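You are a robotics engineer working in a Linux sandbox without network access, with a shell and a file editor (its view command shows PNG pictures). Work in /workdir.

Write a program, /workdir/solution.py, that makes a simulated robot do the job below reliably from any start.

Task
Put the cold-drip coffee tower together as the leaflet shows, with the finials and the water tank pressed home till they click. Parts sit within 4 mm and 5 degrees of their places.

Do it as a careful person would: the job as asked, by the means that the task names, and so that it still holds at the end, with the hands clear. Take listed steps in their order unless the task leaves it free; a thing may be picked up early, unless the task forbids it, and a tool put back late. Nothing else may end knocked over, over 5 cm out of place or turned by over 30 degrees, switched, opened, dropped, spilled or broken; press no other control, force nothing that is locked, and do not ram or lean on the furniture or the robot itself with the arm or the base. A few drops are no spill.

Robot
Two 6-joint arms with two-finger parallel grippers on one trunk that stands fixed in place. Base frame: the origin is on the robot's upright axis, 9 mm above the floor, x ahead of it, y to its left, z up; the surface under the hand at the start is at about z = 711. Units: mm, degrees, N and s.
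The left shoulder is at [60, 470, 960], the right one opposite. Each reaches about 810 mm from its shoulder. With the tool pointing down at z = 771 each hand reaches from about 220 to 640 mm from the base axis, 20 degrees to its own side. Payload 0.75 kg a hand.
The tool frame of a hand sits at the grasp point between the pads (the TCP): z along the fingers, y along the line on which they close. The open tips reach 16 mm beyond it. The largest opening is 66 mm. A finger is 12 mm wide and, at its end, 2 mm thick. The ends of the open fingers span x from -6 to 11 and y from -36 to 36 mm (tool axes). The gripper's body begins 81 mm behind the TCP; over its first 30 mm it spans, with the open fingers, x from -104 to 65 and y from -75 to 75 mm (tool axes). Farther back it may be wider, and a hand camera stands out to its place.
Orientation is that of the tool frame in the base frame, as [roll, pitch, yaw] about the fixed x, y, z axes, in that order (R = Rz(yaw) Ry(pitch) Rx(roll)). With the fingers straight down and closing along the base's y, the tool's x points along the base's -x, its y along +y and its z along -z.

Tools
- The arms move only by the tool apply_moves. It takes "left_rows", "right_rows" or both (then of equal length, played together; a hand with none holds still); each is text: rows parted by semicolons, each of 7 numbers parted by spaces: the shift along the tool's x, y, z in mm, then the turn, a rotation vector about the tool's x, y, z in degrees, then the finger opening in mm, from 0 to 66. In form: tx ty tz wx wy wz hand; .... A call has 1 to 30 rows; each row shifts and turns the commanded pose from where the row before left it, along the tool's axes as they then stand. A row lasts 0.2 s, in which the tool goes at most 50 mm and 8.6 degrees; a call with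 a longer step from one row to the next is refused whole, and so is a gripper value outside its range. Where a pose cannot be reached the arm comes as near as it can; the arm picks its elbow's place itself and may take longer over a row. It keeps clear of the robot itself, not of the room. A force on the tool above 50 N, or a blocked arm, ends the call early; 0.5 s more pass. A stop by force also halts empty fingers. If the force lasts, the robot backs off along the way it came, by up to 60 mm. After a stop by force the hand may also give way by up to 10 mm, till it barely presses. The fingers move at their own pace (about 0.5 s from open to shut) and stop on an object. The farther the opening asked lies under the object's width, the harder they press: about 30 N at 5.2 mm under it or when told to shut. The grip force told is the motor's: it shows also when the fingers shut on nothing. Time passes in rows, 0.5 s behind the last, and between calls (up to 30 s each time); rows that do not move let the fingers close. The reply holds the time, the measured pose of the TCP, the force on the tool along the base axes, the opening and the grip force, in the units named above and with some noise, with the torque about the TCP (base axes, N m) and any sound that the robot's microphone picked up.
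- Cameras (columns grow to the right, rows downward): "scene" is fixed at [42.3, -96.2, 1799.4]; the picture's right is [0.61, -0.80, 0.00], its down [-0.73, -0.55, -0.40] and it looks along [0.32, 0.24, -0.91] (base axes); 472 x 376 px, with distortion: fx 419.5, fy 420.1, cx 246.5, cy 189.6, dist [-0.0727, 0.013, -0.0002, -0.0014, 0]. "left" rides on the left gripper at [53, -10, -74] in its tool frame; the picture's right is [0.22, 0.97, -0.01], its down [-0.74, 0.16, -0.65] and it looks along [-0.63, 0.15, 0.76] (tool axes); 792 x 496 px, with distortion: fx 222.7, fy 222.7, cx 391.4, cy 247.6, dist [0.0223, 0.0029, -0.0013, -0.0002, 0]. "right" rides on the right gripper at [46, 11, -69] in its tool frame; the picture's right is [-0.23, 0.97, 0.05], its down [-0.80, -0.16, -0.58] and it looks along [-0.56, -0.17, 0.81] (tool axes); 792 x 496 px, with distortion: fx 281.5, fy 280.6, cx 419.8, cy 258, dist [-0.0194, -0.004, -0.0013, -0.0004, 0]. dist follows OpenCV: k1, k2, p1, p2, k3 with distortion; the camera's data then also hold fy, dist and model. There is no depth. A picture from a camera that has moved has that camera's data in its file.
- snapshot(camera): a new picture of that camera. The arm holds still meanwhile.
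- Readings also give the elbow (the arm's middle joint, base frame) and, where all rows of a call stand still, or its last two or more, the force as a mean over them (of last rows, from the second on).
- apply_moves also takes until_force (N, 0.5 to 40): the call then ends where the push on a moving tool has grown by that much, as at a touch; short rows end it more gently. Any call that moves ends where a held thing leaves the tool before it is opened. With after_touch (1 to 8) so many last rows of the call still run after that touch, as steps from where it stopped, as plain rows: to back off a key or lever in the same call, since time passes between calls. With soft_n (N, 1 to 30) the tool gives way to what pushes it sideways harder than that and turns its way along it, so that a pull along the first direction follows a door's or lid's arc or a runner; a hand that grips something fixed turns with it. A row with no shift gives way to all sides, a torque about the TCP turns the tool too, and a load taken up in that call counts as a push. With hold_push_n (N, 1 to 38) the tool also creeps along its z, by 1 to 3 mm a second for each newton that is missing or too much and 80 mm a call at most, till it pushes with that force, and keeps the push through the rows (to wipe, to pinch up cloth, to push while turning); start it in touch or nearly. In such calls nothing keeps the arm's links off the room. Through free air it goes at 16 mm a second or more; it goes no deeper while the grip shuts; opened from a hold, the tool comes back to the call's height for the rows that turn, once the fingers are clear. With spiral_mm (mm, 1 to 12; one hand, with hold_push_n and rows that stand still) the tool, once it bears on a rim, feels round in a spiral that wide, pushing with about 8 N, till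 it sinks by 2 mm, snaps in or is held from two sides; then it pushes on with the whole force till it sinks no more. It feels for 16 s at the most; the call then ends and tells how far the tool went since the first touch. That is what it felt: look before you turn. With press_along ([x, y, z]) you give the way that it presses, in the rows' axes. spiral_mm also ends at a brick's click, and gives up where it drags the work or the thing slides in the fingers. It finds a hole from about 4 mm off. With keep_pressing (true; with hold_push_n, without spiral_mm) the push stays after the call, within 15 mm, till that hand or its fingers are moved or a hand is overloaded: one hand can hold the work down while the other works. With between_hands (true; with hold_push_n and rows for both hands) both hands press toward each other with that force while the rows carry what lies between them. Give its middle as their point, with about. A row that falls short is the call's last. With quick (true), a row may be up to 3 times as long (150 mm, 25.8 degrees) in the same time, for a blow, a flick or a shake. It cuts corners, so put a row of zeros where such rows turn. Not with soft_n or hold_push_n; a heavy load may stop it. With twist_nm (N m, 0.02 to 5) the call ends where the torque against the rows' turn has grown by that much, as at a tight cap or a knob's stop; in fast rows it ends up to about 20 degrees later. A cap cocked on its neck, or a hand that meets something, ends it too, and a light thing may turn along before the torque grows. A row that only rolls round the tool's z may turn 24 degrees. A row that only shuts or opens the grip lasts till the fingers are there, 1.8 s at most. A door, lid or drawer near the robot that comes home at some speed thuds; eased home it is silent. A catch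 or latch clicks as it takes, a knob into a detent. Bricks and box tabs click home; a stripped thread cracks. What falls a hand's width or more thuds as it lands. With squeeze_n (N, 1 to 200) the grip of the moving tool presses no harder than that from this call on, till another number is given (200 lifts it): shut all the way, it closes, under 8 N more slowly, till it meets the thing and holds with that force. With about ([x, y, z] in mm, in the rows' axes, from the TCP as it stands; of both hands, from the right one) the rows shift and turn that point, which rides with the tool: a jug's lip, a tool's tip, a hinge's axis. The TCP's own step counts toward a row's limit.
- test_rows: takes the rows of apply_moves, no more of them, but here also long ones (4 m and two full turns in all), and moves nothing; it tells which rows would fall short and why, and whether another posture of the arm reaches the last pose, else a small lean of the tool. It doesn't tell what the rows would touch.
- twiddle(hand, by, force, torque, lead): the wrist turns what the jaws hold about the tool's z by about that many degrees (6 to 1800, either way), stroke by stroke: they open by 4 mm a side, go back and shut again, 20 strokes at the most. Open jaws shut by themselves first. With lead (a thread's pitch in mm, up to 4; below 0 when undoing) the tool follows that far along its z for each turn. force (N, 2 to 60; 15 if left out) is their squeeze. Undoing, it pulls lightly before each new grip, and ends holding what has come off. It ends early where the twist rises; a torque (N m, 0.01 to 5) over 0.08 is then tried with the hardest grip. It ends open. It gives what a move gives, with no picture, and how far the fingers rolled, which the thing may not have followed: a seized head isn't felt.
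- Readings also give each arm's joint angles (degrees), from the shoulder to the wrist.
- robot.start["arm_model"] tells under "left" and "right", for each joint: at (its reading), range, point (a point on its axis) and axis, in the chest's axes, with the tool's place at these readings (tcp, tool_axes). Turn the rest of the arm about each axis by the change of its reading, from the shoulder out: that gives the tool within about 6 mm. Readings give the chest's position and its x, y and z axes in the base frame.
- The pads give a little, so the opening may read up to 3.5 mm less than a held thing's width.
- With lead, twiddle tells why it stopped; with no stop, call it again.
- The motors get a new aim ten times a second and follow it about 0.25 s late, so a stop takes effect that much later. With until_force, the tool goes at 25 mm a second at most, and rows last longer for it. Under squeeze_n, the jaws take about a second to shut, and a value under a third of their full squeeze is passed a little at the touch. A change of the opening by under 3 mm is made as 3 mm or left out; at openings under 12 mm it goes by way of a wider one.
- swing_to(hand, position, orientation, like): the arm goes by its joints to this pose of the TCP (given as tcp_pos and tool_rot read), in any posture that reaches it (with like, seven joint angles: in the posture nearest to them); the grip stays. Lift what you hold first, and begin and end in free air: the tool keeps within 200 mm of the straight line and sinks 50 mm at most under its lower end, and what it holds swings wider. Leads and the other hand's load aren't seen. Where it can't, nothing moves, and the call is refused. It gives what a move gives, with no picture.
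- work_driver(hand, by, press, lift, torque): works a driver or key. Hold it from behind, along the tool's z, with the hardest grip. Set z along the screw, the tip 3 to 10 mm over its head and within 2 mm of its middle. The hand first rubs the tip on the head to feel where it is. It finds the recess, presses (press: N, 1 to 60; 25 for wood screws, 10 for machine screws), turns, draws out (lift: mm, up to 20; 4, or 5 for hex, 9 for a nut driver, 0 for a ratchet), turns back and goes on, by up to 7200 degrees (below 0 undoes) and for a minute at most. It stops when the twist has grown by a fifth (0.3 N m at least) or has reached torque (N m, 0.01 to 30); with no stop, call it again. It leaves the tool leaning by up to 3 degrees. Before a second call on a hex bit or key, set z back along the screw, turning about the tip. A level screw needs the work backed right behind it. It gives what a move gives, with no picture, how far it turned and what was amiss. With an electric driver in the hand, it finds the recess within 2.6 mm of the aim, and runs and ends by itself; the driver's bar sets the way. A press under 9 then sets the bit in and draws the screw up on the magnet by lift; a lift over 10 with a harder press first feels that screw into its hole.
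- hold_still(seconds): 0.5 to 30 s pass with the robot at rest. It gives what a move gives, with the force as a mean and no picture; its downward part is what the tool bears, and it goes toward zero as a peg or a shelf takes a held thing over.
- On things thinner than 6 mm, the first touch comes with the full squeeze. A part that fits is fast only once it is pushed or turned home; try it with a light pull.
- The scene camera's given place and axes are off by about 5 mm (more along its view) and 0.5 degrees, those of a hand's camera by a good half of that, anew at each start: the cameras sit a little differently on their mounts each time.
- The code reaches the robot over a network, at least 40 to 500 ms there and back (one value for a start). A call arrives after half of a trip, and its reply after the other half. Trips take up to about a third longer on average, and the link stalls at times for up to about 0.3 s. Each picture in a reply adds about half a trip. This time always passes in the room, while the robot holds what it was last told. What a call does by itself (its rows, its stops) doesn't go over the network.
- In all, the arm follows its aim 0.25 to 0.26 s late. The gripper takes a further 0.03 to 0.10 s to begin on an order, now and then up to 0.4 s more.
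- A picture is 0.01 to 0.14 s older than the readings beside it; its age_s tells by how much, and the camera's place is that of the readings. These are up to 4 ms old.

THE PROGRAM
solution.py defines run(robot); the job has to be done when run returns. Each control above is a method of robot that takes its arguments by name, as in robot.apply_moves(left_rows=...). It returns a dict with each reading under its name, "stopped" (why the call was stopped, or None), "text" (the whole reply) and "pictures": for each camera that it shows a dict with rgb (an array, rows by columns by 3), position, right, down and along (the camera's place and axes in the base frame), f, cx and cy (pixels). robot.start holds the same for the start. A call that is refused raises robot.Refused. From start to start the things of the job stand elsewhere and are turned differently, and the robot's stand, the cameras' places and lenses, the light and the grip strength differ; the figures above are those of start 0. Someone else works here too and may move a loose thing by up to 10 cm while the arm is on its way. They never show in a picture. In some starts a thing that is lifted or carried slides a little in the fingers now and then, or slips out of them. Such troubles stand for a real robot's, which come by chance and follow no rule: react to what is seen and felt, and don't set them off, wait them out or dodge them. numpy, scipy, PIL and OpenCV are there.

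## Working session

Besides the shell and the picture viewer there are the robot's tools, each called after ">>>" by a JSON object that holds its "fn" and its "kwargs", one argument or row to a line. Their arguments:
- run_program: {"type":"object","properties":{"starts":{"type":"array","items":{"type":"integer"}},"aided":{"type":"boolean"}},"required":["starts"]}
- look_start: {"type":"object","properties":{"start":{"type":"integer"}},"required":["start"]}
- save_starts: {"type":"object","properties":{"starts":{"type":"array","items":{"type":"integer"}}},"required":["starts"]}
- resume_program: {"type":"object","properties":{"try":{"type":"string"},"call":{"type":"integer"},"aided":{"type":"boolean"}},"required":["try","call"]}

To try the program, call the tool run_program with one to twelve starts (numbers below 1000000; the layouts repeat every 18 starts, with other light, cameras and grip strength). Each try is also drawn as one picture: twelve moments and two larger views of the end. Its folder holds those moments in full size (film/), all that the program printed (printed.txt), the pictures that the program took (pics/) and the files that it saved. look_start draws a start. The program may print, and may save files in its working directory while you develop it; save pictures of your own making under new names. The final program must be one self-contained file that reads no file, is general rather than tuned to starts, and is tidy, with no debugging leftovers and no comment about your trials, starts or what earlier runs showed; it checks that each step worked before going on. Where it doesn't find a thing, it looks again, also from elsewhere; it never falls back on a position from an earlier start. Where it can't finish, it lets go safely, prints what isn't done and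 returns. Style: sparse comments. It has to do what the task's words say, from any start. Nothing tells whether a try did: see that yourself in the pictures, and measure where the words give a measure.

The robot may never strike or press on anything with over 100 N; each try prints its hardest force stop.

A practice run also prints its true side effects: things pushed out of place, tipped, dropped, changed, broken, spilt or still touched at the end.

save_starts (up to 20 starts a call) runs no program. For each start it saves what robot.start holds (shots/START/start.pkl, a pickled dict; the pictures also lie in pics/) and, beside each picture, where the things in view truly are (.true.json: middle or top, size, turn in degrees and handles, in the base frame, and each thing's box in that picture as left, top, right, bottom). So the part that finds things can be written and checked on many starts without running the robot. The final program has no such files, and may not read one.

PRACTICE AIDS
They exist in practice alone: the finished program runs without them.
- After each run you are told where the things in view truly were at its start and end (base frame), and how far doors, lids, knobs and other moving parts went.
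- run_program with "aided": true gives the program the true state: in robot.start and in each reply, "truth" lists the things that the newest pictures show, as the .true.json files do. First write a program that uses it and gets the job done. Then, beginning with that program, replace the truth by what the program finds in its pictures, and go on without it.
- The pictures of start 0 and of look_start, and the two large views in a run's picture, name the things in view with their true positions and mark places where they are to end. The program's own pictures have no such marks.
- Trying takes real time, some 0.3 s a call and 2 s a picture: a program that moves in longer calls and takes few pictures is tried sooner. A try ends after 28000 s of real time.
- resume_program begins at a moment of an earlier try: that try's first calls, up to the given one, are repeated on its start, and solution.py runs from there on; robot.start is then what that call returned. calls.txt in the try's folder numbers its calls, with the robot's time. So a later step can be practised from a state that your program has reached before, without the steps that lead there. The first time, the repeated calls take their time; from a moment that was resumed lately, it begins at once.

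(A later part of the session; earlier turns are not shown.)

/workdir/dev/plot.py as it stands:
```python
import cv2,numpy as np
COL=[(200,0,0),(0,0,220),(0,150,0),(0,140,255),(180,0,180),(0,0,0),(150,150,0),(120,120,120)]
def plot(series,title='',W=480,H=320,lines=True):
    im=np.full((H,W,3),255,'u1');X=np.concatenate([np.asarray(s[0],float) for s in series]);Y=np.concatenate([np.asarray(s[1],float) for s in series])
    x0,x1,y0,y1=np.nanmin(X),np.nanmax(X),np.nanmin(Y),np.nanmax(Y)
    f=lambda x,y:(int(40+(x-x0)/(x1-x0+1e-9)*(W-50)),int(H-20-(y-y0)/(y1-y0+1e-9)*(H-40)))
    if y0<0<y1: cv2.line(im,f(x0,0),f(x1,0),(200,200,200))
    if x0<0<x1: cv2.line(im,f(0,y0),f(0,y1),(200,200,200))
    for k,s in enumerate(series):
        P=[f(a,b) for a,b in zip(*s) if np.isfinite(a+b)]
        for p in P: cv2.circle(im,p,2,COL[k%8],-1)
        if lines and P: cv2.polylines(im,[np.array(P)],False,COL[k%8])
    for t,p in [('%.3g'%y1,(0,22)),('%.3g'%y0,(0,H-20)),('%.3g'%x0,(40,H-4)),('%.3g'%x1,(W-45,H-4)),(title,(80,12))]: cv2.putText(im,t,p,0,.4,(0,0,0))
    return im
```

```bash
cd /workdir; sed -n 420,780p src/h_job.py
```

```text
        def wanted():
            return gap(world.tool(side), tool())[:3]

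        self.hover(side, station)
        arm.rest()
        self.confirm(thing, side)
        arm.opening = station.opening
        back, lift = station.slide, gap(station.pose, station.above)[:3]
        clear = world.cloud(thing)[:, 2].max() + 22 - tool()[2, 3]
        self.glide(side, shifted(tool(), back + min(clear, lift[2]) * UP), 10)
        self.confirm(thing, side)
        if not back.any() and wanted()[2] < -25:
            self.glide(side, shifted(tool(), 10 * UP), 6)
        if not self.inch(side, lambda: wanted() + back, -UP, 6) and wanted()[2] < min(-3, grasp.pad - 11):
            thing.failed.append(grasp)
            self.glide(side, station.above, 9)
            return
        if back.any():
            self.inch(side, wanted, -unit(back), 6, firm=True)
        local = inverse(world.tool(side)) @ tool() @ inverse(grasp.pose)
        arm.grip(0)
        log("  grip %.1f of %.1f" % (arm.width, grasp.width), shown(local, inverse(grasp.pose)))
        self.feel(thing)
        local[1, 3] -= apply(local @ grasp.pose, 10 * UP)[1]
        world.put(thing, local, np.full(6, 1e-3), hand=side)
        world.jolt([thing], gap(inverse(grasp.pose), inverse(station.grip)) * [0, 0, 0, 0.5, 0.5, 0.5], grasp.pad * UP)
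        start = world.tool(side)
        if norm(back) > 20:
            self.glide(side, shifted(start, back + 6 * UP), 5)
        elif norm(lift[:2]) > 25:
            self.glide(side, shifted(start, 22 * UP), 6)
        self.glide(side, shifted(start, lift), 9)
        self.sight(thing, [side], 1.5)

    def unclicked(self):
        """How many clicks are still to be heard from the parts in the tower and in the hands."""
        due = sum(thing.kind in CLICKS for thing in self.world.things if thing.built or thing.hand)
        return max(0, due - sum(arm.clicks for arm in self.arms.values()))

    def press(self, side, farthest, sway=0.0):
        """Bears down harder and harder till it clicks, holding the tool's line or rocking about it."""
        arm, line = self.arms[side], self.world.tool(side)
        for step in range(18):
            off = gap(self.world.tool(side), line)
            if not self.unclicked() or arm.stopped or off[2] > farthest or (arm.force[2] > HARDEST_PUSH - 2 and not sway):
                break
            off[:3] += line[:3, 0] * sway * (-1) ** step * (step > 6)
            arm.bear_down(min(4.5, (HARDEST_PUSH - arm.force[2]) / 2), off * [0.7, 0.7, 0, 0.7, 0.7, 0.7])
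            log("      press", shown(self.world.tool(side), line), arm.force, arm.width, "" if self.unclicked() else "snap", arm.stopped or "")
        # An arm that lets up fully springs back and can pull the part out again.
        arm.relax(5)
        log("      eased", shown(self.world.tool(side), line), arm.force, self.unclicked())

    def tamp(self, thing):
        """Presses a finial home with both fingertips on its top, since it only clicks while it stands straight."""
        world, planner = self.world, Planner(self.world, thing, self.mat)
        upright = [option._replace(cost=20 * arccos(-option.grasp.pose[2, 2]) + 4 * self.rng.random()) for option in planner.bare]
        option = planner.best(upright, self.seat_pose(thing.seat))
        if not option:
            return
        side, station, tips = option.grasp.side, option.stations[0], 17 * UP
        top = apply(self.seat_pose(thing.seat), thing.shape.height * world.scale * UP)
        log("  TAMP", side, arccos(-station.pose[2, 2]) / DEG, station.pose[:3, 0])
        self.hover(side, station)
        self.arms[side].grip(0.85 * thing.shape.radius * world.scale)
        self.glide(side, shifted(station.pose, top + 10 * UP - apply(station.pose, tips)), 6)
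        self.inch(side, lambda: top - UP - apply(world.tool(side), tips), -UP, 3)
        self.press(side, 8, 2)
        self.arms[side].relax()
        self.glide(side, station.above, 9)
        self.arms[side].grip(WIDEST)

    def insert(self, thing, station, seat, eyes):
        """Lowers a held part into its seat, drawing back and looking afresh whenever it meets a rim."""
        world, side, arm = self.world, thing.hand, self.arms[thing.hand]
        tower = self.tower() if seat.host else []
        for peck in range(PECKS):
            goal = facing(thing, self.seat_pose(seat), station.pose @ world.local(thing))
            height = np.clip(self.offset(thing, seat)[2], 0, seat.depth) + 8
            self.glide(side, shifted(goal, height * UP) @ inverse(world.local(thing)), 8)
            self.sight(thing, eyes, 0.6 if peck else 0.3, tower)
            if norm(self.offset(thing, seat)[3:]) > 1.2 * DEG:
                self.glide(side, shifted(goal, (height - 1) * UP) @ inverse(world.local(thing)), 4)
            probe = self.rng.normal(size=3) * [1, 1, 0] * min(0.25 * peck, 0.9) * bool(seat.depth)
            entered = self.inch(side, lambda: probe + max(seat.depth - 4, 0) * UP - self.offset(thing, seat)[:3], -UP, 2.5)
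            if not (entered and self.inch(side, lambda: -self.offset(thing, seat)[:3], -UP, 6, firm=True)):
                arm.relax()
            world.jolt(self.tower(), doubt(0.5, 0.05, 0.02, 0.3))
            self.feel(thing)
            log("  at", peck, shown(world.pose(thing), goal))
            if self.offset(thing, seat)[2] < max(3 + 0.3 * peck, seat.depth / 2):
                if not seat.host:
                    return True
                if thing.kind in CLICKS:
                    self.press(side, self.offset(thing, seat)[2] + 6)
                    return True
                if seat.host.kind in CLICKS and self.unclicked():
                    self.press(side, 15)
                    world.jolt([seat.host], doubt(0.2, 3, 0.2, 0.2))
                    return True
                self.sight(thing, eyes, 0.3, tower)
                log("  seen at", self.offset(thing, seat) / [1, 1, 1, DEG, DEG, DEG])
                if self.sits(thing, seat, 1.8 + 0.25 * peck) or (seat.depth > 9 and self.offset(thing, seat)[2] < 3 + 2 * peck):
                    return True
        return False

    def place(self, thing, station, seat):
        world, grasp, side, arm = self.world, thing.grasp, thing.hand, self.arms[thing.hand]
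        self.hover(side, station)
        mouth = self.seat_pose(seat)[:3, 3] + seat.depth * UP
        eyes = HANDS if seat.host and self.watch(other(side), mouth, [station.q]) else [side]
        arm.rest()
        for part in self.tower():
            world.loosen(part.index, doubt(0.3, 0.1, 0.15, 0.1))
        self.sight(thing, eyes, 1.5, self.tower() if seat.host else [])
        if not self.insert(thing, station, seat, eyes):
            thing.failed.append(grasp)
            self.glide(side, station.above, 9)
            return
        pose, lift = world.pose(thing), gap(station.pose, station.above)[:3]
        clicked = thing.kind in CLICKS and not self.unclicked()
        arm.grip(station.opening)
        if thing.kind in CLICKS:
            arm.relax()
            log("      let go", shown(world.pose(thing), pose), arm.force)
        if seat.host:
            world.put(thing, pose, doubt(1.5, 2, 1.5, 1), on=seat.host)
        else:
            settle(world, thing, landing(world, thing, seat.offset))
        away = shifted(world.tool(side), station.slide)
        if station.slide.any():
            self.glide(side, shifted(away, 2 * UP), 5)
        self.glide(side, shifted(away, lift), 9)
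        arm.grip(WIDEST)
        if seat.host:
            seen = self.observe([self.look(eye) for eye in eyes], thing, self.tower())
            log("  end", self.offset(thing, seat) / [1, 1, 1, DEG, DEG, DEG])
            thing.seat = seat
            thing.built = clicked or (seen and self.sits(thing, seat, TOLERANCES.get(thing.kind, 3)))
        for part in [thing] * 3 + world.all(thing.kind):
            if part.kind == "finial" and part.built and self.unclicked():
                self.tamp(part)

    def move(self, thing, seat):
        """Takes a part to its seat or to a spot from which it can get there; with no seat, out of the way."""
        def plan():
            planner = Planner(self.world, thing, self.mat)
            return planner.plan(self.seat_pose(seat), seat.depth, self.rng) if seat else planner.park()

        direct = False
        if not thing.hand:
            option, spot = plan()
            log(thing.kind.upper(), option.grasp.side, "lean %d" % round(arccos(-option.grasp.pose[2, 2]) / DEG), "up" * int(option.grasp.pose[2, 0] > 0.01), "cost %.1f" % option.cost, "skew %d" % (norm(gap(option.grasp.pose, option.stations[0].grip)[3:]) / DEG))
            thing.grasp, direct = option.grasp, spot is None
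            self.pick(thing, option.grasp, option.stations[0])
        if thing.hand:
            option, spot = plan()
            log("  to", "seat" if spot is None else ("RELAY", spot[:3, 3], spot[2, 2]))
            # Neither a spot nor a grasp that falls short of the seat may be chosen over and over.
            if seat and spot is not None:
                thing.waits.append(spot)
                thing.failed += [thing.grasp] * 4 * direct
            self.place(thing, option.stations[-1], seat if spot is None else Seat(None, spot, 0))

    def push(self, thing):
        """Slides a part out of a tight spot with shut fingers."""
        world, stroke = self.world, Planner(self.world, thing, self.mat).stroke()
        if not stroke:
            return
        side, arm, start, way = stroke.side, self.arms[stroke.side], stroke.start, unit(stroke.shift)
        log("  PUSH", side, stroke.shift, stroke.drags)
        self.travel(side, HOME)
        arm.grip(0)
        self.hover(side, stroke)
        self.glide(side, shifted(start, 25 * UP), 9)
        free = self.inch(side, lambda: gap(world.tool(side), start)[:3], -UP, 6)
        if stroke.drags:
            arm.bear_down(7, np.zeros(6))
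        for _ in range(3 * (gap(start, world.tool(side))[2] < 5)):
            if not (free or stroke.drags):
                self.glide(side, shifted(world.tool(side), 2 * UP), 4)
            end = stroke.end + gap(start, world.tool(side))[2] * UP
            if self.inch(side, lambda: end - apply(world.tool(side), 16 * UP), way, 5, firm=True) or arm.stopped:
                break
            free = False
        world.carry([thing], frame(None, gap(start, world.tool(side))[:3] * [1, 1, 0]))
        if stroke.drags:
            arm.relax()
            self.withdraw(side)
        else:
            self.glide(side, shifted(start, 20 * UP), 6)
            self.glide(side, stroke.above, 9)

    def in_the_way(self, thing):
        """The loose neighbour that keeps the hands off a part, if there is one."""
        world, blocker = self.world, None
        bound = 0 if thing.hand else Planner(world, thing, self.mat).effort() - 2 * DETOUR
        for near in world.things if bound > 0 else []:
            if near.kind in SHAPES and not near.built and 0 < norm(gap(world.pose(near), world.pose(thing))[:2]) < 200:
                effort = Planner(world, thing, self.mat, near).effort()
                if effort < bound and Planner(world, near, self.mat).effort() < WORST:
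                    blocker, bound = near, effort
        return blocker

    def hemmed_in(self):
        """Builds the tower in thought, and returns a part that it would put out of easy reach, if there is one."""
        trial = copy.deepcopy(self, {id(self.robot): None})
        for kind in itertools.takewhile(lambda kind: kind not in self.missing(), self.loose()):
            thing, seat = trial.choose(kind)
            real = self.world.things[trial.world.things.index(thing)]
            now, later = (Planner(world, part, self.mat).effort() for world, part in ((self.world, real), (trial.world, thing)))
            if later > now + 2 * DETOUR:
                return real
            trial.world.put(thing, trial.seat_pose(seat), doubt(1, 1, 1, 1))
            thing.built = True
        return None

    def withdraw(self, side):
        """Raises a hand till it is free."""
        arm, world = self.arms[side], self.world
        room, tool = Room(world, side), world.tool(side)
        for rise in range(0, 200, 20):
            if room.clearance(world.joints(side, shifted(tool, rise * UP), arm.q), arm.width, self.load(side)) > 22:
                break
        if rise:
            self.glide(side, shifted(tool, rise * UP), 9)

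    def seek_in_hand(self, thing):
        """Looks afresh for a part that the fingers still feel."""
        world, side = self.world, thing.hand
        eyes = HANDS if self.watch(other(side), world.middle(thing), steep=20) else [side]
        self.arms[side].rest()
        views = [self.look(eye) for eye in eyes]
        world.put(thing, self.search_hand(thing, views), doubt(1.5, 1.5, 2, 2), hand=side)
        thing.grasp = thing.grasp._replace(width=self.arms[side].width + 0.5)
        log("  refound", shown(world.local(thing), inverse(thing.grasp.pose)))
        self.observe(views, thing)

    def recover(self, thing):
        """Finds a thing again that was moved or has slipped, keeping high over all the places where it may be."""
        world = self.world
        middle, height = world.middle(thing), np.ptp(world.cloud(thing)[:, 2])
        track = np.linspace(middle, thing.felt_at if thing.hand else middle, 12)
        log("  LOST", thing.kind, middle, thing.hand)
        if thing.hand and self.arms[thing.hand].width > SHUT:
            self.seek_in_hand(thing)
            self.withdraw(thing.hand)
            return
        print("The %s %s; looking for it." % (thing.kind, "has slipped from the fingers" if thing.hand else "is not where it was"))
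        if thing.built:
            height = max(world.cloud(part)[:, 2].max() for part in self.tower()) - world.table
        else:
            world.things.remove(thing)
        area = grid((-200, 201), (-200, 201), 20).reshape(-1, 3)
        world.shunned = [area[norm(area) < 90 + thing.shape.radius] + np.r_[middle[:2], world.table + height]]
        try:
            for side, arm in self.arms.items():
                if not arm.opening and not self.held(side):
                    arm.grip(arm.width + 12)
                self.withdraw(side)
                if 0 < arm.opening < WIDEST:
                    arm.grip(WIDEST)
            if thing.built:
                self.seek_tower()
            elif not self.seek(thing.kind, track) and thing.kind in FIXTURES:
                thing.vouched = True
                world.things.append(thing)
        except Lost as lost:
            self.recover(*lost.args)
        finally:
            world.shunned = []

    def inspect(self, thing):
        """Makes sure that a part that stands freely in the tower hasn't been knocked out of its place."""
        views = self.looks_at(self.world.middle(thing), 40)
        self.world.loosen(thing.index, doubt(3, 0.2, 0.3, 1))
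        seen = not views or self.observe(views, thing, self.tower())
        log("  inspected", self.offset(thing, thing.seat)[:3])
        thing.built = seen and self.sits(thing, thing.seat, TOLERANCES[thing.kind] + 0.5)
        if not seen:
            raise Lost(thing)

    def advance(self, kind):
        """Makes the next move toward getting a part of this kind into the tower."""
        if all(thing.built for thing in self.world.all(kind)) and not self.seek(kind, self.world.pose(self.base)[:3, 3]):
            raise Trouble("the %s is nowhere in sight" % kind)
        thing, seat = self.choose(kind)
        mover = self.held("left") or self.held("right") or self.in_the_way(thing) or thing
        regrasp = mover.hand and any(grasp is mover.grasp for grasp in mover.failed)
        try:
            self.move(mover, seat if mover is thing and not regrasp else None)
        except Trouble as trouble:
            log("  TROUBLE", trouble)
            if mover.vouched and not mover.hand:
                self.world.doubted.append((mover.kind, self.world.middle(mover)))
                with contextlib.suppress(Trouble):
                    self.push(mover)
            raise Lost(mover) from trouble

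    def loose(self):
        return list((Counter(ORDER) - Counter(thing.kind for thing in self.tower())).elements())

    def build(self):
        attempts, clearings, shaken = Counter(), ATTEMPTS, True
        for loose in iter(self.loose, []):
            try:
                idle = not any(map(self.held, HANDS))
                hemmed = shaken and idle and clearings and self.hemmed_in()
                if hemmed:
                    clearings -= 1
                    with contextlib.suppress(Trouble):
                        self.move(hemmed, None)
                        continue
                attempts[len(loose)] += 1
                if attempts[len(loose)] > ATTEMPTS:
                    raise Trouble("the %s does not go into its place" % loose[0])
                # Till the filter shelf is on, whatever falls can hit the beaker.
                if idle and "filter shelf" in loose[:4 if shaken else 1] and "beaker" not in loose:
                    self.inspect(*self.world.all("beaker"))
                shaken = False
                self.advance(self.loose()[0])
            except Lost as lost:
                shaken = True
                self.recover(*lost.args)

    def finish(self):
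        """Sets down whatever is still held, and takes the hands clear."""
        for side, arm in self.arms.items():
            with contextlib.suppress(Trouble, Lost, self.robot.Refused):
                if self.held(side):
                    self.withdraw(side)
                    self.move(self.held(side), None)
            with contextlib.suppress(Trouble, Lost, self.robot.Refused):
                thing = self.held(side)
                if thing:
                    self.inch(side, lambda: (self.world.table - self.world.cloud(thing)[:, 2].min()) * UP, -UP, 8)
                    self.world.things.remove(thing)
                if arm.opening < WIDEST:
                    arm.grip(span(arm.width))
                self.withdraw(side)
                self.travel(side, HOME)

    def undone(self):
        return (["a %s is not in place" % kind for kind in self.loose()]
                + ["a finial or the tank has not clicked home"] * bool(self.unclicked()))


def run(robot):
    builder = Builder(robot)
    try:
        builder.survey()
        builder.build()
    except Exception as trouble:
        print("Giving up:", repr(trouble))
    if builder.base:
        builder.finish()
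    undone = builder.undone()
    print("Not done: " + "; ".join(undone) if undone else "The tower is complete.")
```

```bash
cd /workdir; cat src/g_plan.py
```

```text
# ---------------------------------------------------------------- planning

HOME = np.radians([0, -35, 115, 0, 85, 0])
LIMITS = np.radians([[-120, -100, 24, -170, -100, -170], [120, 66, 172, 170, 121, 170]])
# Where the fingers can take each turned part, the usual way first: (height, radius, how far beyond the TCP).
GRIPS = {"coaster": [(9.3, 30, 12), (6, 30, 10)], "beaker": [(58, 28, 9), (35, 28, 11), (12, 28, 11)],
         "long post": [(105, 10, 10), (113, 10, 12), (85, 10, 11), (55, 10, 11), (24, 10, 12), (141, 4, 12)],
         "cup": [(54, 27, 9), (28, 27, 11)], "sieve": [(36.5, 6.5, 11), (18, 3, 11)], "spreader": [(10, 30, 11), (6, 30, 12)],
         "short post": [(73, 10, 10), (80, 10, 12), (55, 10, 11), (32, 10, 11), (9, 10, 12), (100, 4, 12)],
         "finial": [(9, 9, 11)], "valve": [(39, 16.8, 9), (33, 16.8, 12)],
         "tank": [(61, 28.5, 2), (74, 28.5, 9), (40, 28.5, 9)], "lid": [(21, 8, 11), (7.5, 30, 11), (7.5, 30, 5)]}
# Rims to pinch where a part is too wide to come free of the open fingers: (point, thickness, pad).
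RIMS = {"spreader": [([0, -28.9, 13.8], 2.5, 13)]}
# The favourite angle between the fingers and a part's axis, where that isn't 20 degrees.
LEANS = {"coaster": 10, "long post": 30, "sieve": 10, "spreader": 10, "short post": 30, "tank": 60}
# Tilts from which these parts drop back on their foot when they are let go on the table.
TILTS = {"sieve": (20, 35), "lid": (25, 45, 60, 73)}
# Where shut fingers can hook into a flat part, or bear on its cork, to drag it: (radius, height).
DRAGS = {"coaster": (22, 14), "filter shelf": (8, 7), "spreader": (19, 14), "valve shelf": (0, 7)}
ROLLERS = ("long post", "short post", "finial")
SHELF_PAD, WALL_GAP = 12.0, 40.0
SIGHT_LINES = np.array([(0, -14, 0), (0, -7, 0), (0, 0, 0), (0, 7, 0), (0, 14, 0), (-20, 0, -15), (-40, 0, -20)])
WORST, DETOUR, LONGEST_PUSH = 30.0, 5.0, 90

Grasp = namedtuple("Grasp", "side pose width pad usual")
Station = namedtuple("Station", "pose grip above slide opening q cost")
Option = namedtuple("Option", "cost grasp stations")
Stroke = namedtuple("Stroke", "side start above q end shift drags")


class Trouble(Exception):
    pass


def other(side):
    return HANDS[side == "left"]


def alike(a, b):
    return norm(gap(a, b) * [1, 1, 1, 57, 57, 57]) < 15


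def holds(thing, scale):
    """Ways to hold a part: (awkwardness, the tool's axes, the point between the pads, width, pad, whether it's usual)."""
    if thing.kind not in GRIPS:
        outer, bore = POST_CIRCLE / 2 + thing.shape.rounding, thing.shape.bore
        places, leans, favourite = [([0, -(outer + bore) / 2, 6.5], outer - bore, SHELF_PAD)], range(-30, 31, 10), 0
    else:
        places = [(UP * height, 2 * radius, pad) for height, radius, pad in GRIPS[thing.kind]] + RIMS.get(thing.kind, [])
        places.sort(key=lambda place: place[1] * scale > WIDEST - 3)
        leans, favourite = range(0, 171, 10), LEANS.get(thing.kind, 20)
    for (i, place), lean, roll in itertools.product(enumerate(places), leans, (0, np.pi)):
        cost = ((abs(lean) - favourite) / 25) ** 2 + bool(roll and lean) * (0.5 + abs(lean) / 40)
        yield min(cost, 6 + cost / 6) + 3 * bool(i), tool_rot(np.pi * (lean < 0), abs(lean) * DEG, roll), *place, not i
    for roll in (-np.pi / 2, np.pi / 2) * (thing.kind == "finial"):
        yield 12, tool_rot(0, np.pi / 2, roll), thing.shape.middle, thing.shape.height, 12, False


def hand_gaps(tool, opening, points):
    """How near points come to the fingers, and to the rest of the hand."""
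    gaps = [solid.distance(unapply(pose, points)).min() for solid, pose in hand_solids(tool, opening)]
    return min(gaps[:-len(PALM)]), min(gaps[-len(PALM):])


def grasps(thing, side, scale):
    """Tool poses in the part's frame; each stands for all its turns about the part's axis."""
    for cost, rot, at, width, pad, usual in holds(thing, scale):
        pose = frame(rot, np.multiply(at, scale) - pad * rot[:, 2])
        fingers, palm = hand_gaps(pose, width * scale + 6, thing.shape.cloud * scale)
        if palm > 8 and (fingers > 0 or thing.kind not in GRIPS):
            failures = sum(old.side == side and alike(old.pose, pose) for old in thing.failed)
            yield Option(cost + 2 * failures, Grasp(side, pose, width * scale, pad, usual), ())


def spins(thing):
    return [frame(rot_z(a * DEG)) for a in range(0, 360, 15 if thing.kind in GRIPS else 120)]


def skews(thing, grasp, pose):
    """Tool poses in a part's frame from which the closing fingers turn it into a grasp, with the angles."""
    middle = frame(None, apply(grasp.pose, grasp.pad * UP))
    turns = thing.kind in ROLLERS and abs(pose[2, 2]) < 0.4 and abs(grasp.pose[2, 1]) < 0.5
    return [(middle @ frame(rot_x(angle * DEG)) @ inverse(middle) @ grasp.pose, abs(angle))
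            for angle in (-18, 18, -36, 36) if turns]


def landing(world, thing, pose):
    """Where a part comes to rest that is let go on the table in this pose."""
    if lies_flat(world, thing, pose):
        return pose
    slip = unit(pose[:3, 2] * [1, 1, 0]) * (1 - pose[2, 2]) * thing.shape.radius * 0.9
    return frame(None, np.r_[(pose[:3, 3] - slip)[:2], world.table])


def span(width):
    return min(WIDEST, width + 12)


def strain(q, leeway=0.0):
    """How awkward a posture is for fine work."""
    room = np.minimum(q - LIMITS[0], LIMITS[1] - q) / DEG
    if (room + leeway * np.array([1, 1, 2, 1, 1, 1])).min() < 0 or abs(q[4]) < (10 - leeway) * DEG:
        return np.inf
    return (np.exp(-room / 9).sum() * 3 + 6 * np.exp(-(abs(q[4]) / DEG - 10) / 7)
            + 8 * np.exp(-max(q[2] / DEG - 24, 0) / 5) + 0.25 * q[3] ** 2 + 0.06 * q[5] ** 2)


class Room:
    """What one arm and its load have to keep clear of."""

    def __init__(self, world, side, without=(), other_arm=()):
        self.world, self.side = world, side
        clouds = [world.cloud(thing) for thing in world.things if thing not in without and thing.hand != side]
        far = other(side)
        for q in other_arm:
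            clouds += [apply(pose, solid.cloud) for solid, pose in
                       hand_solids(world.tool(far, q), world.arms[far].width) + link_solids(far, q)]
        self.clouds = clouds = clouds + world.shunned
        self.middles = np.array([cloud.mean(0) for cloud in clouds])
        self.extents = np.array([norm(cloud - cloud.mean(0)).max() for cloud in clouds])
        # The table's top, and the wall behind the leaflet.
        self.bounds = np.r_[UP, -world.table][None]
        for leaflet in world.all("leaflet"):
            front = unit(world.pose(leaflet)[:3, 2] * [1, 1, 0])
            self.bounds = np.vstack([self.bounds, np.r_[front, WALL_GAP - (world.cloud(leaflet) @ front).min()]])

    def distance(self, solid, pose, scale=1.0):
        middle, extent = apply(pose, solid.middle * scale), solid.extent * scale + 45
        own = apply(pose, solid.cloud * scale)
        least = min((own @ self.bounds[:, :3].T + self.bounds[:, 3]).min(), 45)
        if middle[0] - extent < PLATE_EDGE:
            least = min(least, PLATE.distance(own).min())
        for i in np.flatnonzero(norm(self.middles - middle) < self.extents + extent):
            points = self.clouds[i][norm(self.clouds[i] - middle) < extent]
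            if len(points):
                least = min(least, solid.distance(unapply(pose, points) / scale).min() * scale)
        return least

    def off_body(self, q, opening):
        tool = chain(self.side, q)[0]
        if PLATE.distance(tool[:3, 3]) > 280:
            return np.inf
        hand = np.vstack([apply(pose, solid.cloud) for solid, pose in hand_solids(tool, opening)])
        return min(solid.distance(hand).min() for solid in BODY) - PLATE_MARGIN

    def clearances(self, q, opening):
        """Free space round the fingers, and round the rest of the arm."""
        solids = hand_solids(self.world.tool(self.side, q), opening) + link_solids(self.side, q)[1:]
        found = [(solid is FINGER[0], self.distance(solid, pose)) for solid, pose in solids]
        return min(d for tip, d in found if tip), min(self.off_body(q, opening), *(d for tip, d in found if not tip))

    def clearance(self, q, opening, load=None):
        least = min(self.clearances(q, opening))
        if load:
            shape, local = load
            least = min(least, self.distance(shape, self.world.tool(self.side, q) @ local, self.world.scale))
        return least

    def slide(self, thing, grasp, tool, q):
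        """The level shift by which the hand goes in and out round a part that nearly fills it or lies by the plate."""
        back = unit(np.cross(tool[:3, 1], UP))
        back *= np.sign(back[0] if tool[0, 3] < PLATE_EDGE + 110 else back @ (SHOULDER[self.side] - tool[:3, 3]))
        for far in [16 * (grasp.width > WIDEST - 7)] + [30, 45, 60] * (thing.kind in GRIPS):
            column = (self.world.joints(self.side, shifted(tool, far * back + rise * UP), q) for rise in range(0, 120, 20))
            if tool[0, 3] > PLATE_EDGE + 170 or all(self.off_body(at, span(grasp.width)) > 4 for at in column):
                return far * back
        return None

    def way_out(self, tool, q, opening, load, part, bound, leeway=0.0):
        """The cost of rising from a part into free air, straight up or else backward, and where that ends."""
        for slant in (0, 0.8):
            for rise in range(35, 180, 20):
                above = shifted(tool, rise * (UP - slant * unit(tool[:3, 2] * [1, 1, 0])))
                high = self.world.joints(self.side, above, q)
                cost = strain(high, leeway) / 2 + 5 * slant
                if cost >= bound or min(self.clearances(high, opening)) + leeway < 4:
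                    break
                if min(hand_gaps(above, opening, part)) > 8 and self.clearance(high, opening, load) > 24:
                    return cost, above
        return np.inf, None

    def station(self, thing, grasp, pose, bound, sunk, taking):
        """The best way for the hand to stand at a part in this pose, and where above that it is free."""
        world, side, best, options = self.world, self.side, None, []
        # A part never sits in the hand quite as planned.
        leeway = 2.0 if thing.hand == side else 0.0
        part, load = apply(pose, thing.shape.cloud * world.scale), (thing.shape, inverse(grasp.pose))
        overhang = PLATE_EDGE + 30 - part[:, 0].min()
        for spin, (grip, skew) in itertools.product(spins(thing), [(grasp.pose, 0)] + skews(thing, grasp, pose) * taking):
            tool = pose @ spin @ grip
            if abs(tool[2, 1]) < 0.55 and tool[2, 2] < 0.4:
                q = world.joints(side, tool, HOME / 2)
                cost = strain(q, leeway) + 8 * tool[2, 1] ** 2 + skew / 4
                options.append((cost, len(options), tool, q, grip, grasp.width + skew / 3))
        for cost, _, tool, q, grip, girth in sorted(options):
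            if cost >= bound:
                break
            for opening in (span(girth), span(girth - 6)):
                fingers, rest = self.clearances(q, opening)
                if not -3 < fingers < 1.5:
                    break
                cost += 1.5
            slide = self.slide(thing, grasp, tool, q) if fingers + leeway >= 0.5 and rest + leeway >= 4 else None
            if slide is None:
                continue
            if slide.any() and min(self.clearances(world.joints(side, shifted(tool, slide), q), opening)) < -leeway:
                continue
            cost += 3 * np.exp(-max(fingers, 0) / 3) + 6 * np.exp(-(rest - 4) / 6) + max(0, norm(slide) - 16) / 15
            start = shifted(tool, [max(overhang, slide[0], 0), 0, sunk])
            extra, above = self.way_out(start, q, opening, load, part, bound - cost, leeway)
            if cost + extra < bound:
                bound = cost + extra
                best = Station(tool, grip, above, slide, opening, q, bound)
        return best

    def route(self, start, goal, opening, load, barred, rng):
        """Postures to swing through, with as wide a margin as there is room for."""
        world, side, stops = self.world, self.side, []
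        for share in (0, 1, 0.3, 0.65):
            q = start + share * (goal - start)
            tool = world.tool(side, q)
            for rise, back in ((60, 0), (130, 0), (130, 50), (230, 0), (220, 100), (40, 110), (130, 200)):
                stops.append(world.joints(side, shifted(tool, rise * UP - back * rot_z(q[0])[:, 0]), q))
            stops += [np.r_[q[0], HOME[1:]], np.r_[q[0], HOME[1:3], q[3:]], np.r_[q[0], np.radians([-35, 95, 0, 70, 0])]]
        for margin in (35, 24, 14):
            stops = [q for q in stops if (q > LIMITS[0]).all() and (q < LIMITS[1]).all()]
            way = self.shortest([start, goal] + stops, opening, load, barred, margin)
            if way:
                return way
            stops += [q + 0.25 * rng.normal(size=6) for q in stops[:20]]
        raise Trouble("the %s arm has no free way" % side)

    def shortest(self, nodes, opening, load, barred, margin):
        """The shortest way from the first posture to the second by way of the others, or None. A load is kept low."""
        free = [min(margin, self.clearance(q, opening, load) - 5) for q in nodes[:2]] + [margin] * len(nodes)
        blocked = [any(np.allclose(q, bad, atol=0.03) for bad in barred) for q in nodes]
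        heights = np.array([chain(self.side, q)[0][2, 3] for q in nodes])
        tolls = 0.5 + bool(load) * ((heights - heights[:2].max()).clip(0) / 50 + (heights - heights[:2].min()).clip(0) / 400)

        def clear(a, b):
            path = np.linspace(nodes[a], nodes[b], int(np.abs(nodes[b] - nodes[a]) @ [20, 20, 15, 8, 8, 4]) + 3)
            track = np.array([chain(self.side, q)[0][:3, 3] for q in path])
            needed = np.minimum(free[a] + 0.1 * norm(track - track[0]), free[b] + 0.1 * norm(track - track[-1]))
            return (track[:, 2].min() > track[[0, -1], 2].min() - 40
                    and all(self.clearance(q, opening, load) >= min(least, margin) for q, least in zip(path, needed)))

        queue, reached = [(0.0, 0.0, [0])], set()
        while queue:
            _, length, way = heapq.heappop(queue)
            if way[-1] in reached or (len(way) > 1 and not clear(*way[-2:])):
                continue
            if way[-1] == 1:
                return [nodes[i] for i in way[1:]]
            reached.add(way[-1])
            for i, q in enumerate(nodes):
                if not blocked[i] or (i == 1 and len(way) > 1):
                    further = length + tolls[i] + np.abs(q - nodes[way[-1]]).max()
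                    heapq.heappush(queue, (further + np.abs(nodes[1] - q).max(), further, way + [i]))
        return None


class Planner:
    """Chooses hand, grasp and stations for taking one part to a pose, by way of the table if need be."""

    def __init__(self, world, thing, mat, without=None):
        self.world, self.thing, self.mat = world, thing, mat
        self.rooms = {side: Room(world, side, [thing, without]) for side in HANDS}
        self.bare = [option for side in HANDS for option in grasps(thing, side, world.scale)]

    def best(self, options, pose, sunk=0.0, bound=WORST):
        """The cheapest of the options once it also has to stand at this pose, or None."""
        found = None
        for cost, grasp, stations in sorted(options, key=lambda option: option.cost):
            taking = not (stations or self.thing.hand)
            station = cost < bound and self.rooms[grasp.side].station(self.thing, grasp, pose, bound - cost, sunk, taking)
            if station:
                bound = cost + station.cost
                found = Option(bound, grasp, stations + (station,))
        return found

    def every(self, pose, sunk=0.0):
        """The options that can stand at this pose; unusual ones only if there are few others."""
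        found = []
        for usual in (True, False):
            if len(found) < 6:
                found += filter(None, (self.best([option], pose, sunk) for option in self.bare if option.grasp.usual == usual))
        return found

    def effort(self):
        option = self.best(self.bare, self.world.pose(self.thing))
        return option.cost if option else 2 * WORST

    def starts(self):
        thing = self.thing
        if thing.hand:
            return [Option(0.0, thing.grasp._replace(pose=inverse(self.world.local(thing))), ())]
        return self.every(self.world.pose(thing))

    def spots(self, mat):
        """Poses in which the part could wait on the table."""
        world, shape, scale = self.world, self.thing.shape, self.world.scale
        taken = np.vstack([world.cloud(thing) for thing in world.things if thing is not self.thing])
        free = cKDTree(taken[:, :2]).query(mat[:, :2])[0] - shape.extent * scale
        reach = np.array([norm((mat - SHOULDER[side])[:, :2]) for side in HANDS])
        places = []
        for awkward in [reach.max(0)] * 5 + list(np.abs(reach - 450)):
            score = awkward - 2 * np.minimum(free, 60) + 1e4 * (free < 6)
            places.append(mat[np.argmin(score + sum(1e3 * (norm(mat - place) < 70) for place in places))])
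        now = self.thing.lean
        ways = [(lean, period) for lean, _, period in shape.rests()
                if (shape.stands if not lean else 85 * DEG < lean < max(now, np.pi / 2) + 0.1 or abs(lean - now) < 0.1)]
        ways += [(tilt * DEG, 2 * np.pi) for tilt in TILTS.get(self.thing.kind, ()) if now > 0.5]
        for (lean, period), place in itertools.product(sorted(ways), places * bool(free.max() >= 6)):
            for angle in np.arange(0, period + 1e-6 * (not period), 45 * DEG):
                rot = rot_z(angle) @ rot_y(lean)
                yield frame(rot, np.r_[(place - rot @ shape.middle * scale)[:2], world.table + shape.depth(lean) * scale])

    def park(self):
        """The option for setting the part down well away from the tower, and the spot."""
        away = norm((self.mat - self.world.pose(self.world.all("base")[0])[:3, 3])[:, :2]) > 200 + self.thing.shape.extent
        starts = self.starts()
        found = [(self.best(starts, spot), spot) for spot in self.spots(self.mat[away])]
        found = [(option, spot) for option, spot in found if option]
        if not found:
            raise Trouble("there is no room to put the %s down" % self.thing.kind)
        return min(found, key=lambda entry: entry[0].cost - 10 * entry[1][2, 2])

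    def plan(self, goal, sunk, rng):
        """The option to carry out next, and the spot on the table where it ends, unless it ends at the goal."""
        starts = self.starts()
        chosen, via = self.best(starts, goal, sunk), None
        bound = chosen.cost - DETOUR if chosen else 2 * WORST
        if bound > DETOUR:
            ends = self.every(goal, sunk)
            spots = [spot for spot in self.spots(self.mat) if not any(alike(spot, old) for old in self.thing.waits)]
            least = min([option.cost for option in ends] + [bound])
            for spot in spots:
                first = self.best(starts, spot, 0, bound - least)
                second = first and self.best(ends, landing(self.world, self.thing, spot), 0, bound - first.cost)
                if second:
                    chosen, via, bound = first, spot, first.cost + second.cost
            for spot in sorted(spots, key=lambda spot: 0.1 * rng.random() - spot[2, 2]):
                if ends and not chosen:
                    chosen, via = self.best(starts, spot), spot
        if not chosen:
            raise Trouble("no hand can bring the %s to its place" % self.thing.kind)
        return chosen, via

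    def pusher(self, point, way, drags):
        """The best way for shut fingers to come down on or behind a point and go on: (free length, side, pose, above, q)."""
        world, options, best = self.world, [], (0,)
        for side, heading, tilt, roll in itertools.product(HANDS, range(0, 360, 30), (5, 25, 42, 49, 56), range(0, 360, 90)):
            rot = tool_rot(heading * DEG, tilt * DEG, roll * DEG)
            tool = frame(rot, point - 16 * rot[:, 2])
            if not drags or rot[:, 2] @ way < 0:
                options.append((strain(world.joints(side, tool, HOME / 2)) + tilt / 20, len(options), side, tool))
        rooms = {side: Room(world, side) for side in HANDS}
        for (cost, _, side, tool), back in itertools.product(sorted(options), [0] if drags else [6, 22]):
            if cost > WORST or best[0] == LONGEST_PUSH:
                break
            start, q = shifted(tool, -back * way), world.joints(side, tool, HOME / 2)

            def free(room, by):
                return np.greater(room.clearances(world.joints(side, shifted(start, by), q), 0), (0.5, 4)).all()

            if (drags or free(rooms[side], 0)) and free(rooms[side], 20 * UP):
                lengths = range(0, LONGEST_PUSH + 1, 15)
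                far = max(itertools.takewhile(lambda far: free(self.rooms[side], (far + back) * way), lengths), default=0)
                above = rooms[side].way_out(start, q, 0, None, point[None], WORST)[1] if far > best[0] else None
                if above is not None:
                    best = far, side, start, above, q
        return best

    def stroke(self):
        """The straight push or drag that leaves the part easiest to take, or None."""
        world, shape, kind = self.world, self.thing.shape, self.thing.kind
        pose, cloud, others = world.pose(self.thing), world.cloud(self.thing), np.vstack(self.rooms["left"].clouds)
        middle, foot, best, bound = cloud.mean(0), cloud[:, 2].min(), None, WORST
        steps, mat = np.arange(0, LONGEST_PUSH + 1, 5), cKDTree(self.mat[:, :2])
        for angle in bearing(pose[:3, 2]) + np.radians(np.arange(0, 360, 30)):
            way, along = rot_z(angle)[:, 0], (cloud - middle) @ rot_z(angle)
            gaps = np.array([shape.distance(unapply(shifted(pose, far * way), others) / world.scale).min() for far in steps])
            off_mat = mat.query((middle + np.outer(steps, way))[:, :2])[0]
            room = 5 * np.cumprod((gaps > min(gaps[0], 4) - 1.5) & (off_mat < max(off_mat[0] + 3, 15)))[1:].sum()
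            rear = along[np.argmin(along[:, 0] + 3 * np.abs(along[:, 1]))]
            points = [np.r_[(middle + (rear[0] - 6) * way)[:2], np.clip(middle[2] + rear[2] - 8, foot + 6.5, foot + 20)]]
            if kind in DRAGS and pose[2, 2] > 0.9:
                points.append(pose[:3, 3] + DRAGS[kind] @ np.array([way, UP]) * world.scale)
            for drags, point in enumerate(points if room >= 30 else []):
                reach, *pusher = self.pusher(point, way, drags)
                for far in range(30, min(room, reach) + 1, 15):
                    toll = far / 30 + DETOUR * (drags == (kind in GRIPS))
                    after = self.best(self.bare, shifted(pose, far * way), 0, bound - toll)
                    if after:
                        bound, best = after.cost + toll, Stroke(*pusher, point + far * way, far * way, drags)
        return best


def viewpoint(world, side, target, other_arm, steep, load):
    """A posture from which this hand's camera has a near, free and fresh view of a point, or None."""
    room, far, options = Room(world, side, other_arm=other_arm), other(side), []
    poses = {thing: world.pose(thing) for thing in world.things if not thing.hand}
    solids = hand_solids(world.tool(far, other_arm[-1]), world.arms[far].width) + [(PLATE, np.eye(4))]
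    for distance, height, swerve in itertools.product((190, 240, 300, 380), (20, 32, 45, 60), range(-160, 161, 20)):
        heading = bearing(target - SHOULDER[side]) + swerve * DEG
        ray = rot_z(heading) @ rot_y(height * DEG)[:, 0]
        eye, rot = target - distance * ray, tool_rot(heading, (72 - height) * DEG)
        q = world.joints(side, frame(rot, eye - rot @ world.mount(side)[:3, 3]), HOME)
        if (q > LIMITS[0] + 0.05).all() and (q < LIMITS[1] - 0.05).all() and abs(q[4]) > 8 * DEG:
            points = target - 25 * ray + SIGHT_LINES @ rot_z(heading).T
            hidden = world.hidden(points, eye, poses)
            for solid, pose in solids:
                hidden |= solid.depth(unapply(pose, eye), unit(points - eye) @ pose[:3, :3], 5) < distance
            stale = norm(eye - (world.tool(side) @ world.mount(side))[:3, 3]) < 50
            cost = distance / 100 + abs(height - steep) / 25 + abs(swerve) / 80 + 5 * hidden.mean() + 2 * stale
            options.append((cost, len(options), q))
    return next((q for _, _, q in sorted(options) if room.clearance(q, WIDEST, load) > 40), None)
```

```bash
cd /workdir; grep -n "" runs/042_start142/calls.txt | awk -F: '$1>560 && $1<700' | cut -c1-170 | head -150
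```

```text
561:561 810.2 s apply_moves
562:562 811.3 s apply_moves
563:563 812.3 s apply_moves
564:564 813.6 s apply_moves
565:565 814.8 s apply_moves
566:566 817.7 s apply_moves
567:567 819.2 s apply_moves
568:568 823.9 s apply_moves
569:569 827.7 s apply_moves
570:570 829.0 s swing_to
571:571 830.1 s hold_still
572:572 830.3 s snapshot
573:573 833.2 s swing_to
574:574 834.4 s hold_still
575:575 834.5 s snapshot
576:576 836.3 s apply_moves
577:577 837.7 s swing_to
578:578 838.9 s hold_still
579:579 839.0 s snapshot
580:580 848.3 s swing_to
581:581 849.4 s hold_still
582:582 849.6 s snapshot
583:583 851.2 s apply_moves
584:584 851.4 s snapshot
585:585 853.6 s apply_moves
586:586 854.7 s apply_moves
587:587 855.7 s apply_moves
588:588 856.8 s apply_moves
589:589 858.0 s apply_moves
590:590 859.2 s apply_moves
591:591 862.1 s apply_moves
592:592 863.5 s apply_moves
593:593 869.0 s apply_moves
594:594 870.1 s swing_to
595:595 871.3 s swing_to
596:596 872.5 s hold_still
597:597 872.6 s snapshot
598:598 875.5 s swing_to
599:599 876.7 s hold_still
600:600 876.9 s snapshot
601:601 879.1 s swing_to
602:602 880.2 s hold_still
603:603 880.3 s snapshot
604:604 890.0 s swing_to
605:605 891.1 s hold_still
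606:606 891.3 s snapshot
607:607 892.9 s apply_moves
608:608 893.0 s snapshot
609:609 895.3 s apply_moves
610:610 896.3 s apply_moves
611:611 897.4 s apply_moves
612:612 898.4 s apply_moves
613:613 899.5 s apply_moves
614:614 900.7 s apply_moves
615:615 901.8 s apply_moves
616:616 904.6 s apply_moves
617:617 906.0 s apply_moves
618:618 909.3 s apply_moves
619:619 910.3 s swing_to
620:620 911.9 s swing_to
621:621 913.0 s hold_still
622:622 913.3 s snapshot
623:623 915.9 s swing_to
624:624 917.0 s hold_still
625:625 917.2 s snapshot
626:626 919.4 s swing_to
627:627 920.5 s hold_still
628:628 920.7 s snapshot
629:629 930.6 s swing_to
630:630 931.8 s hold_still
631:631 932.0 s snapshot
632:632 933.4 s apply_moves
633:633 933.6 s snapshot
634:634 936.6 s apply_moves
635:635 937.7 s apply_moves
636:636 938.7 s apply_moves
637:637 939.8 s apply_moves
638:638 940.8 s apply_moves
639:639 942.1 s apply_moves
640:640 943.3 s apply_moves
641:641 946.8 s apply_moves
642:642 948.4 s apply_moves
643:643 951.1 s apply_moves
644:644 952.6 s swing_to
645:645 953.9 s swing_to
646:646 955.0 s hold_still
647:647 955.1 s snapshot
648:648 957.9 s swing_to
649:649 959.0 s hold_still
650:650 959.1 s snapshot
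651:651 961.3 s swing_to
652:652 962.5 s hold_still
653:653 962.6 s snapshot
654:654 972.3 s swing_to
655:655 973.5 s hold_still
656:656 973.6 s snapshot
657:657 975.1 s apply_moves
658:658 975.2 s snapshot
659:659 978.3 s apply_moves
660:660 979.4 s apply_moves
661:661 980.4 s apply_moves
662:662 981.4 s apply_moves
663:663 982.7 s apply_moves
664:664 984.0 s apply_moves
665:665 987.4 s apply_moves
666:666 988.7 s apply_moves
667:667 990.4 s apply_moves
668:668 991.9 s swing_to
669:669 993.1 s swing_to
670:670 994.3 s hold_still
671:671 994.4 s snapshot
672:672 996.2 s swing_to
673:673 997.3 s hold_still
674:674 997.5 s snapshot
675:675 999.0 s swing_to
676:676 1000.2 s hold_still
677:677 1000.3 s snapshot
678:678 1003.6 s swing_to
679:679 1004.7 s hold_still
680:680 1004.9 s snapshot
681:681 1007.1 s swing_to
682:682 1008.3 s hold_still
683:683 1008.4 s snapshot
684:684 1018.0 s swing_to
685:685 1019.1 s hold_still
686:686 1019.2 s snapshot
687:687 1020.7 s apply_moves
688:688 1020.8 s snapshot
689:689 1023.8 s apply_moves
690:690 1024.9 s apply_moves
691:691 1025.9 s apply_moves
692:692 1027.0 s apply_moves
693:693 1028.2 s apply_moves
694:694 1029.5 s apply_moves
695:695 1032.9 s apply_moves
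696:696 1034.4 s apply_moves
697:697 1036.5 s swing_to
698:698 1037.7 s swing_to
699:699 1038.9 s hold_still
```

```bash
cd /workdir; ls shots | head -50; cat runs/042_start151/pics/000_scene.json; cat dev/mont.py; cat dev/lib.py
```

```text
0
1
10
11
13
14
15
16
17
18
19
2
20
21
22
23
24
25
26
27
28
29
3
31
32
33
34
35
4
5
6
7
8
9
{"position": [-0.1, -87.9, 1959.0], "right": [0.8249, -0.5653, 0.0], "down": [-0.5146, -0.751, -0.4137], "along": [0.2338, 0.3412, -0.9104], "f": 442.4, "cx": 229.7, "cy": 176.7, "fy": 442.6, "dist": [-0.0722, 0.0201, -0.0006, -0.0002, 0], "model": "radial", "age_s": 0.115}import sys,cv2,numpy as np,glob
def mont(ims,cols,out,scale=1,labels=None):
    ims=[cv2.resize(i,None,fx=scale,fy=scale,interpolation=cv2.INTER_AREA if scale<1 else cv2.INTER_CUBIC) for i in ims]
    H=max(i.shape[0] for i in ims);W=max(i.shape[1] for i in ims);rows=-(-len(ims)//cols)
    o=np.zeros((H*rows,W*cols,3),'u1')
    for k,i in enumerate(ims):
        o[k//cols*H:k//cols*H+i.shape[0],k%cols*W:k%cols*W+i.shape[1]]=i
        if labels: cv2.putText(o,str(labels[k]),(k%cols*W+3,k//cols*H+14),0,.45,(0,255,255),1)
    cv2.imwrite(out,o)
if __name__=='__main__':
    out,cols,scale=sys.argv[1],int(sys.argv[2]),float(sys.argv[3])
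    fs=sys.argv[4:]
    mont([cv2.imread(f)[::-1,::-1] if ('left' in f or 'right' in f) else cv2.imread(f) for f in fs],cols,out,scale,[f.split('/')[-1][:-4] for f in fs])
import sys,glob,pickle,json,time,collections
sys.path.insert(0,'/workdir/dev')
for _f in sorted(glob.glob(__import__('os').environ.get('SRC','/workdir/src')+'/*.py')): exec(compile(open(_f).read(),_f,'exec'))
from mont import mont
from plot import plot
np.set_printoptions(precision=2,suppress=True,linewidth=200)
NAME={'tower base':'base','cork coaster':'coaster','coffee beaker':'beaker','long tower post':'long post','short tower post':'short post','filter shelf':'filter shelf','valve shelf':'valve shelf','grounds cup':'cup','steel sieve':'sieve','drip spreader':'spreader','drip valve':'valve','tank lid':'lid','brass finial':'finial','water tank':'tank'}
SC=dict(zip([0,1,2,3,4,5,6,7,8,9,10,11,13,14,15,16,17],np.array([1.034, 0.968, 0.979, 0.983, 0.982, 1.041, 1.034, 1.011, 0.964, 0.914, 0.934, 0.923, 1.032, 0.998, 0.929, 1.043, 0.918])*170/164))
def vcrop(v,at,half,n=380,axes=None):
    at=np.array(at,float);z=unit(at-v.pose[:3,3]);x=unit(np.cross(z,UP));y=np.cross(z,x)
    if axes is not None: x,y=axes
    g=np.linspace(-half,half,n);uv=v.project(at+g[None,:,None]*x+g[:,None,None]*y).astype('f4')
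    im=cv2.remap(np.ascontiguousarray(v.rgb[...,::-1]),uv,None,cv2.INTER_CUBIC)
    e=v.pose[:3,3].copy();nn=np.cross(x,y)
    def to(P):
        d=P-e;Q=e+d*(((at-e)@nn)/(d@nn))[:,None]-at;return (np.c_[Q@x,Q@y]/half+1)*(n-1)/2
    return im,to
def dots(im,uv,col,r=1):
    for p in uv:
        if np.abs(p).max()<1e4: cv2.circle(im,(int(p[0]*16),int(p[1]*16)),int(r*16),col,-1,cv2.LINE_AA,4)
def loadrec(d,pics=True):
    out=[]
    with open(d+'/rec.pkl','rb') as f:
        while 1:
            try: n,k,r=pickle.load(f)
            except Exception: return out
            if pics:
                for p in r['pictures'].values(): p['rgb']=cv2.imdecode(p['rgb'],1)
            out.append((n,k,r))
def loadworld(d,upto=None):
    R=loadrec(d)
    class Ro: start=R[0][2]
    w=World({h:Arm(Ro,h) for h in HANDS});V=[]
    for n,k,r in R[:upto]:
        if 'left_force' in r:
            for a in w.arms.values(): a.read(r)
        elif k.get('camera') in HANDS: V.append(w.view(k['camera'],r['pictures'][k['camera']]))
    return w,V,R[0][2].get('truth')
def truepose(t,sc):
    n=NAME[t['name']];T=frame(rot_z(t['yaw']*DEG),t['centre'])@frame(None,[0,-15.5*sc*('shelf' in n),-SHAPES[n].height*sc/2]);return n,T
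def draw(w,v,things=None,z=1):
    o=Outline(w,v,things or w.things,3);im=cv2.resize(v.rgb[...,::-1],None,fx=z,fy=z,interpolation=cv2.INTER_CUBIC);dots(im,(o.uv+.5)*z-.5,(0,255,0),.7);return im[::-1,::-1].copy()
def loadobs(d):
    out=[]
    with open(d+'/obs.pkl','rb') as f:
        while 1:
            try: out.append(pickle.load(f))
            except Exception: return out
def rebuild(R,o):
    class Ro: start={**R[0][2],'pictures':{h:dict(right=[1,0,0],down=[0,1,0],along=[0,0,1],position=[0,0,0]) for h in HANDS}}
    w=World({h:Arm(Ro,h) for h in HANDS})
    for h in HANDS: w.arms[h].mount=o['mounts'][h]
    w.x=o['x'].copy();w.mean=w.x.copy();w.cov=np.eye(len(w.x))*1e-8
    for k,i,a,h,b in o['things']:
        t=Thing(k,w.shape(k),i);t.anchor,t.hand,t.built=a,h,b;w.things.append(t)
    V=[]
    for side,n,pose,post,slack in o['views']:
        r=next(R[j][2] for j in range(n,-1,-1) if 'left_force' in R[j][2])
        for a in w.arms.values(): a.read(r)
        p=dict(R[n][2]['pictures'][side]);p['rgb']=cv2.imdecode(p['rgb'],1);v=w.view(side,p);v.slack=slack;w.aim(v);V.append(v)
    return w,V,[w.things[i] for i in o['wanted']]
def loadstate(s):
    st=pickle.load(open('/workdir/runs/'+s.split(':')[0].replace('_','_start')+'/s%s.pkl'%(s+':0').split(':')[1],'rb'));b=Builder.__new__(Builder);b.robot=None;b.arms={}
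    for h,d in st['arms'].items(): a=b.arms[h]=Arm.__new__(Arm);a.clicks=0;vars(a).update(d)
    w=b.world=World(b.arms);w.x,w.mean,w.cov=st['x'],st['mean'],st['cov']
    for d in st['things']: t=Thing(d['kind'],w.shape(d['kind']),d['index']);vars(t).update(d);w.things.append(t)
    b.rng=np.random.default_rng(1);b.base=w.things[0];b.region=st['region'];b.mat=st['mat'];b.sweeps=0;return b
def at(s):
    """at('026_37:954') -> builder with the world of that observation, its views, the wanted thing, the record"""
    d,n=s.split(':');D='/workdir/runs/'+d.replace('_','_start');R=loadrec(D,False);o=min(loadobs(D)[::-1],key=lambda o:abs(o['n']-int(n)))
    w,V,W=rebuild(R,o);S=[(pickle.load(open(f,'rb'))['n'],f) for f in glob.glob(D+'/s*.pkl')];b=loadstate(d+':'+max(e for e in S if e[0]<=o['n'] or e==min(S))[1].split('/s')[-1][:-4])
    m=len(b.world.x);w.cov=np.eye(len(w.x))*1e-6;w.cov[:m,:m]=b.world.cov
    for t in w.things:
        t.lean=arccos(w.pose(t)[2,2])
    b.world,b.arms,b.base=w,w.arms,w.all('base')[0];return b,V,W[0],R
def snaps(w,R,lo,hi):
    V=[]
    for n in range(lo,hi+1):
        if R[n][0]=='snapshot':
            r=next(R[j][2] for j in range(n,-1,-1) if 'left_force' in R[j][2]);side=R[n][1]['camera']
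            for a in w.arms.values(): a.read(r)
            p=dict(R[n][2]['pictures'][side]);p['rgb']=cv2.imdecode(p['rgb'],1);V.append(w.view(side,p));V[-1].n=n
    return V
```

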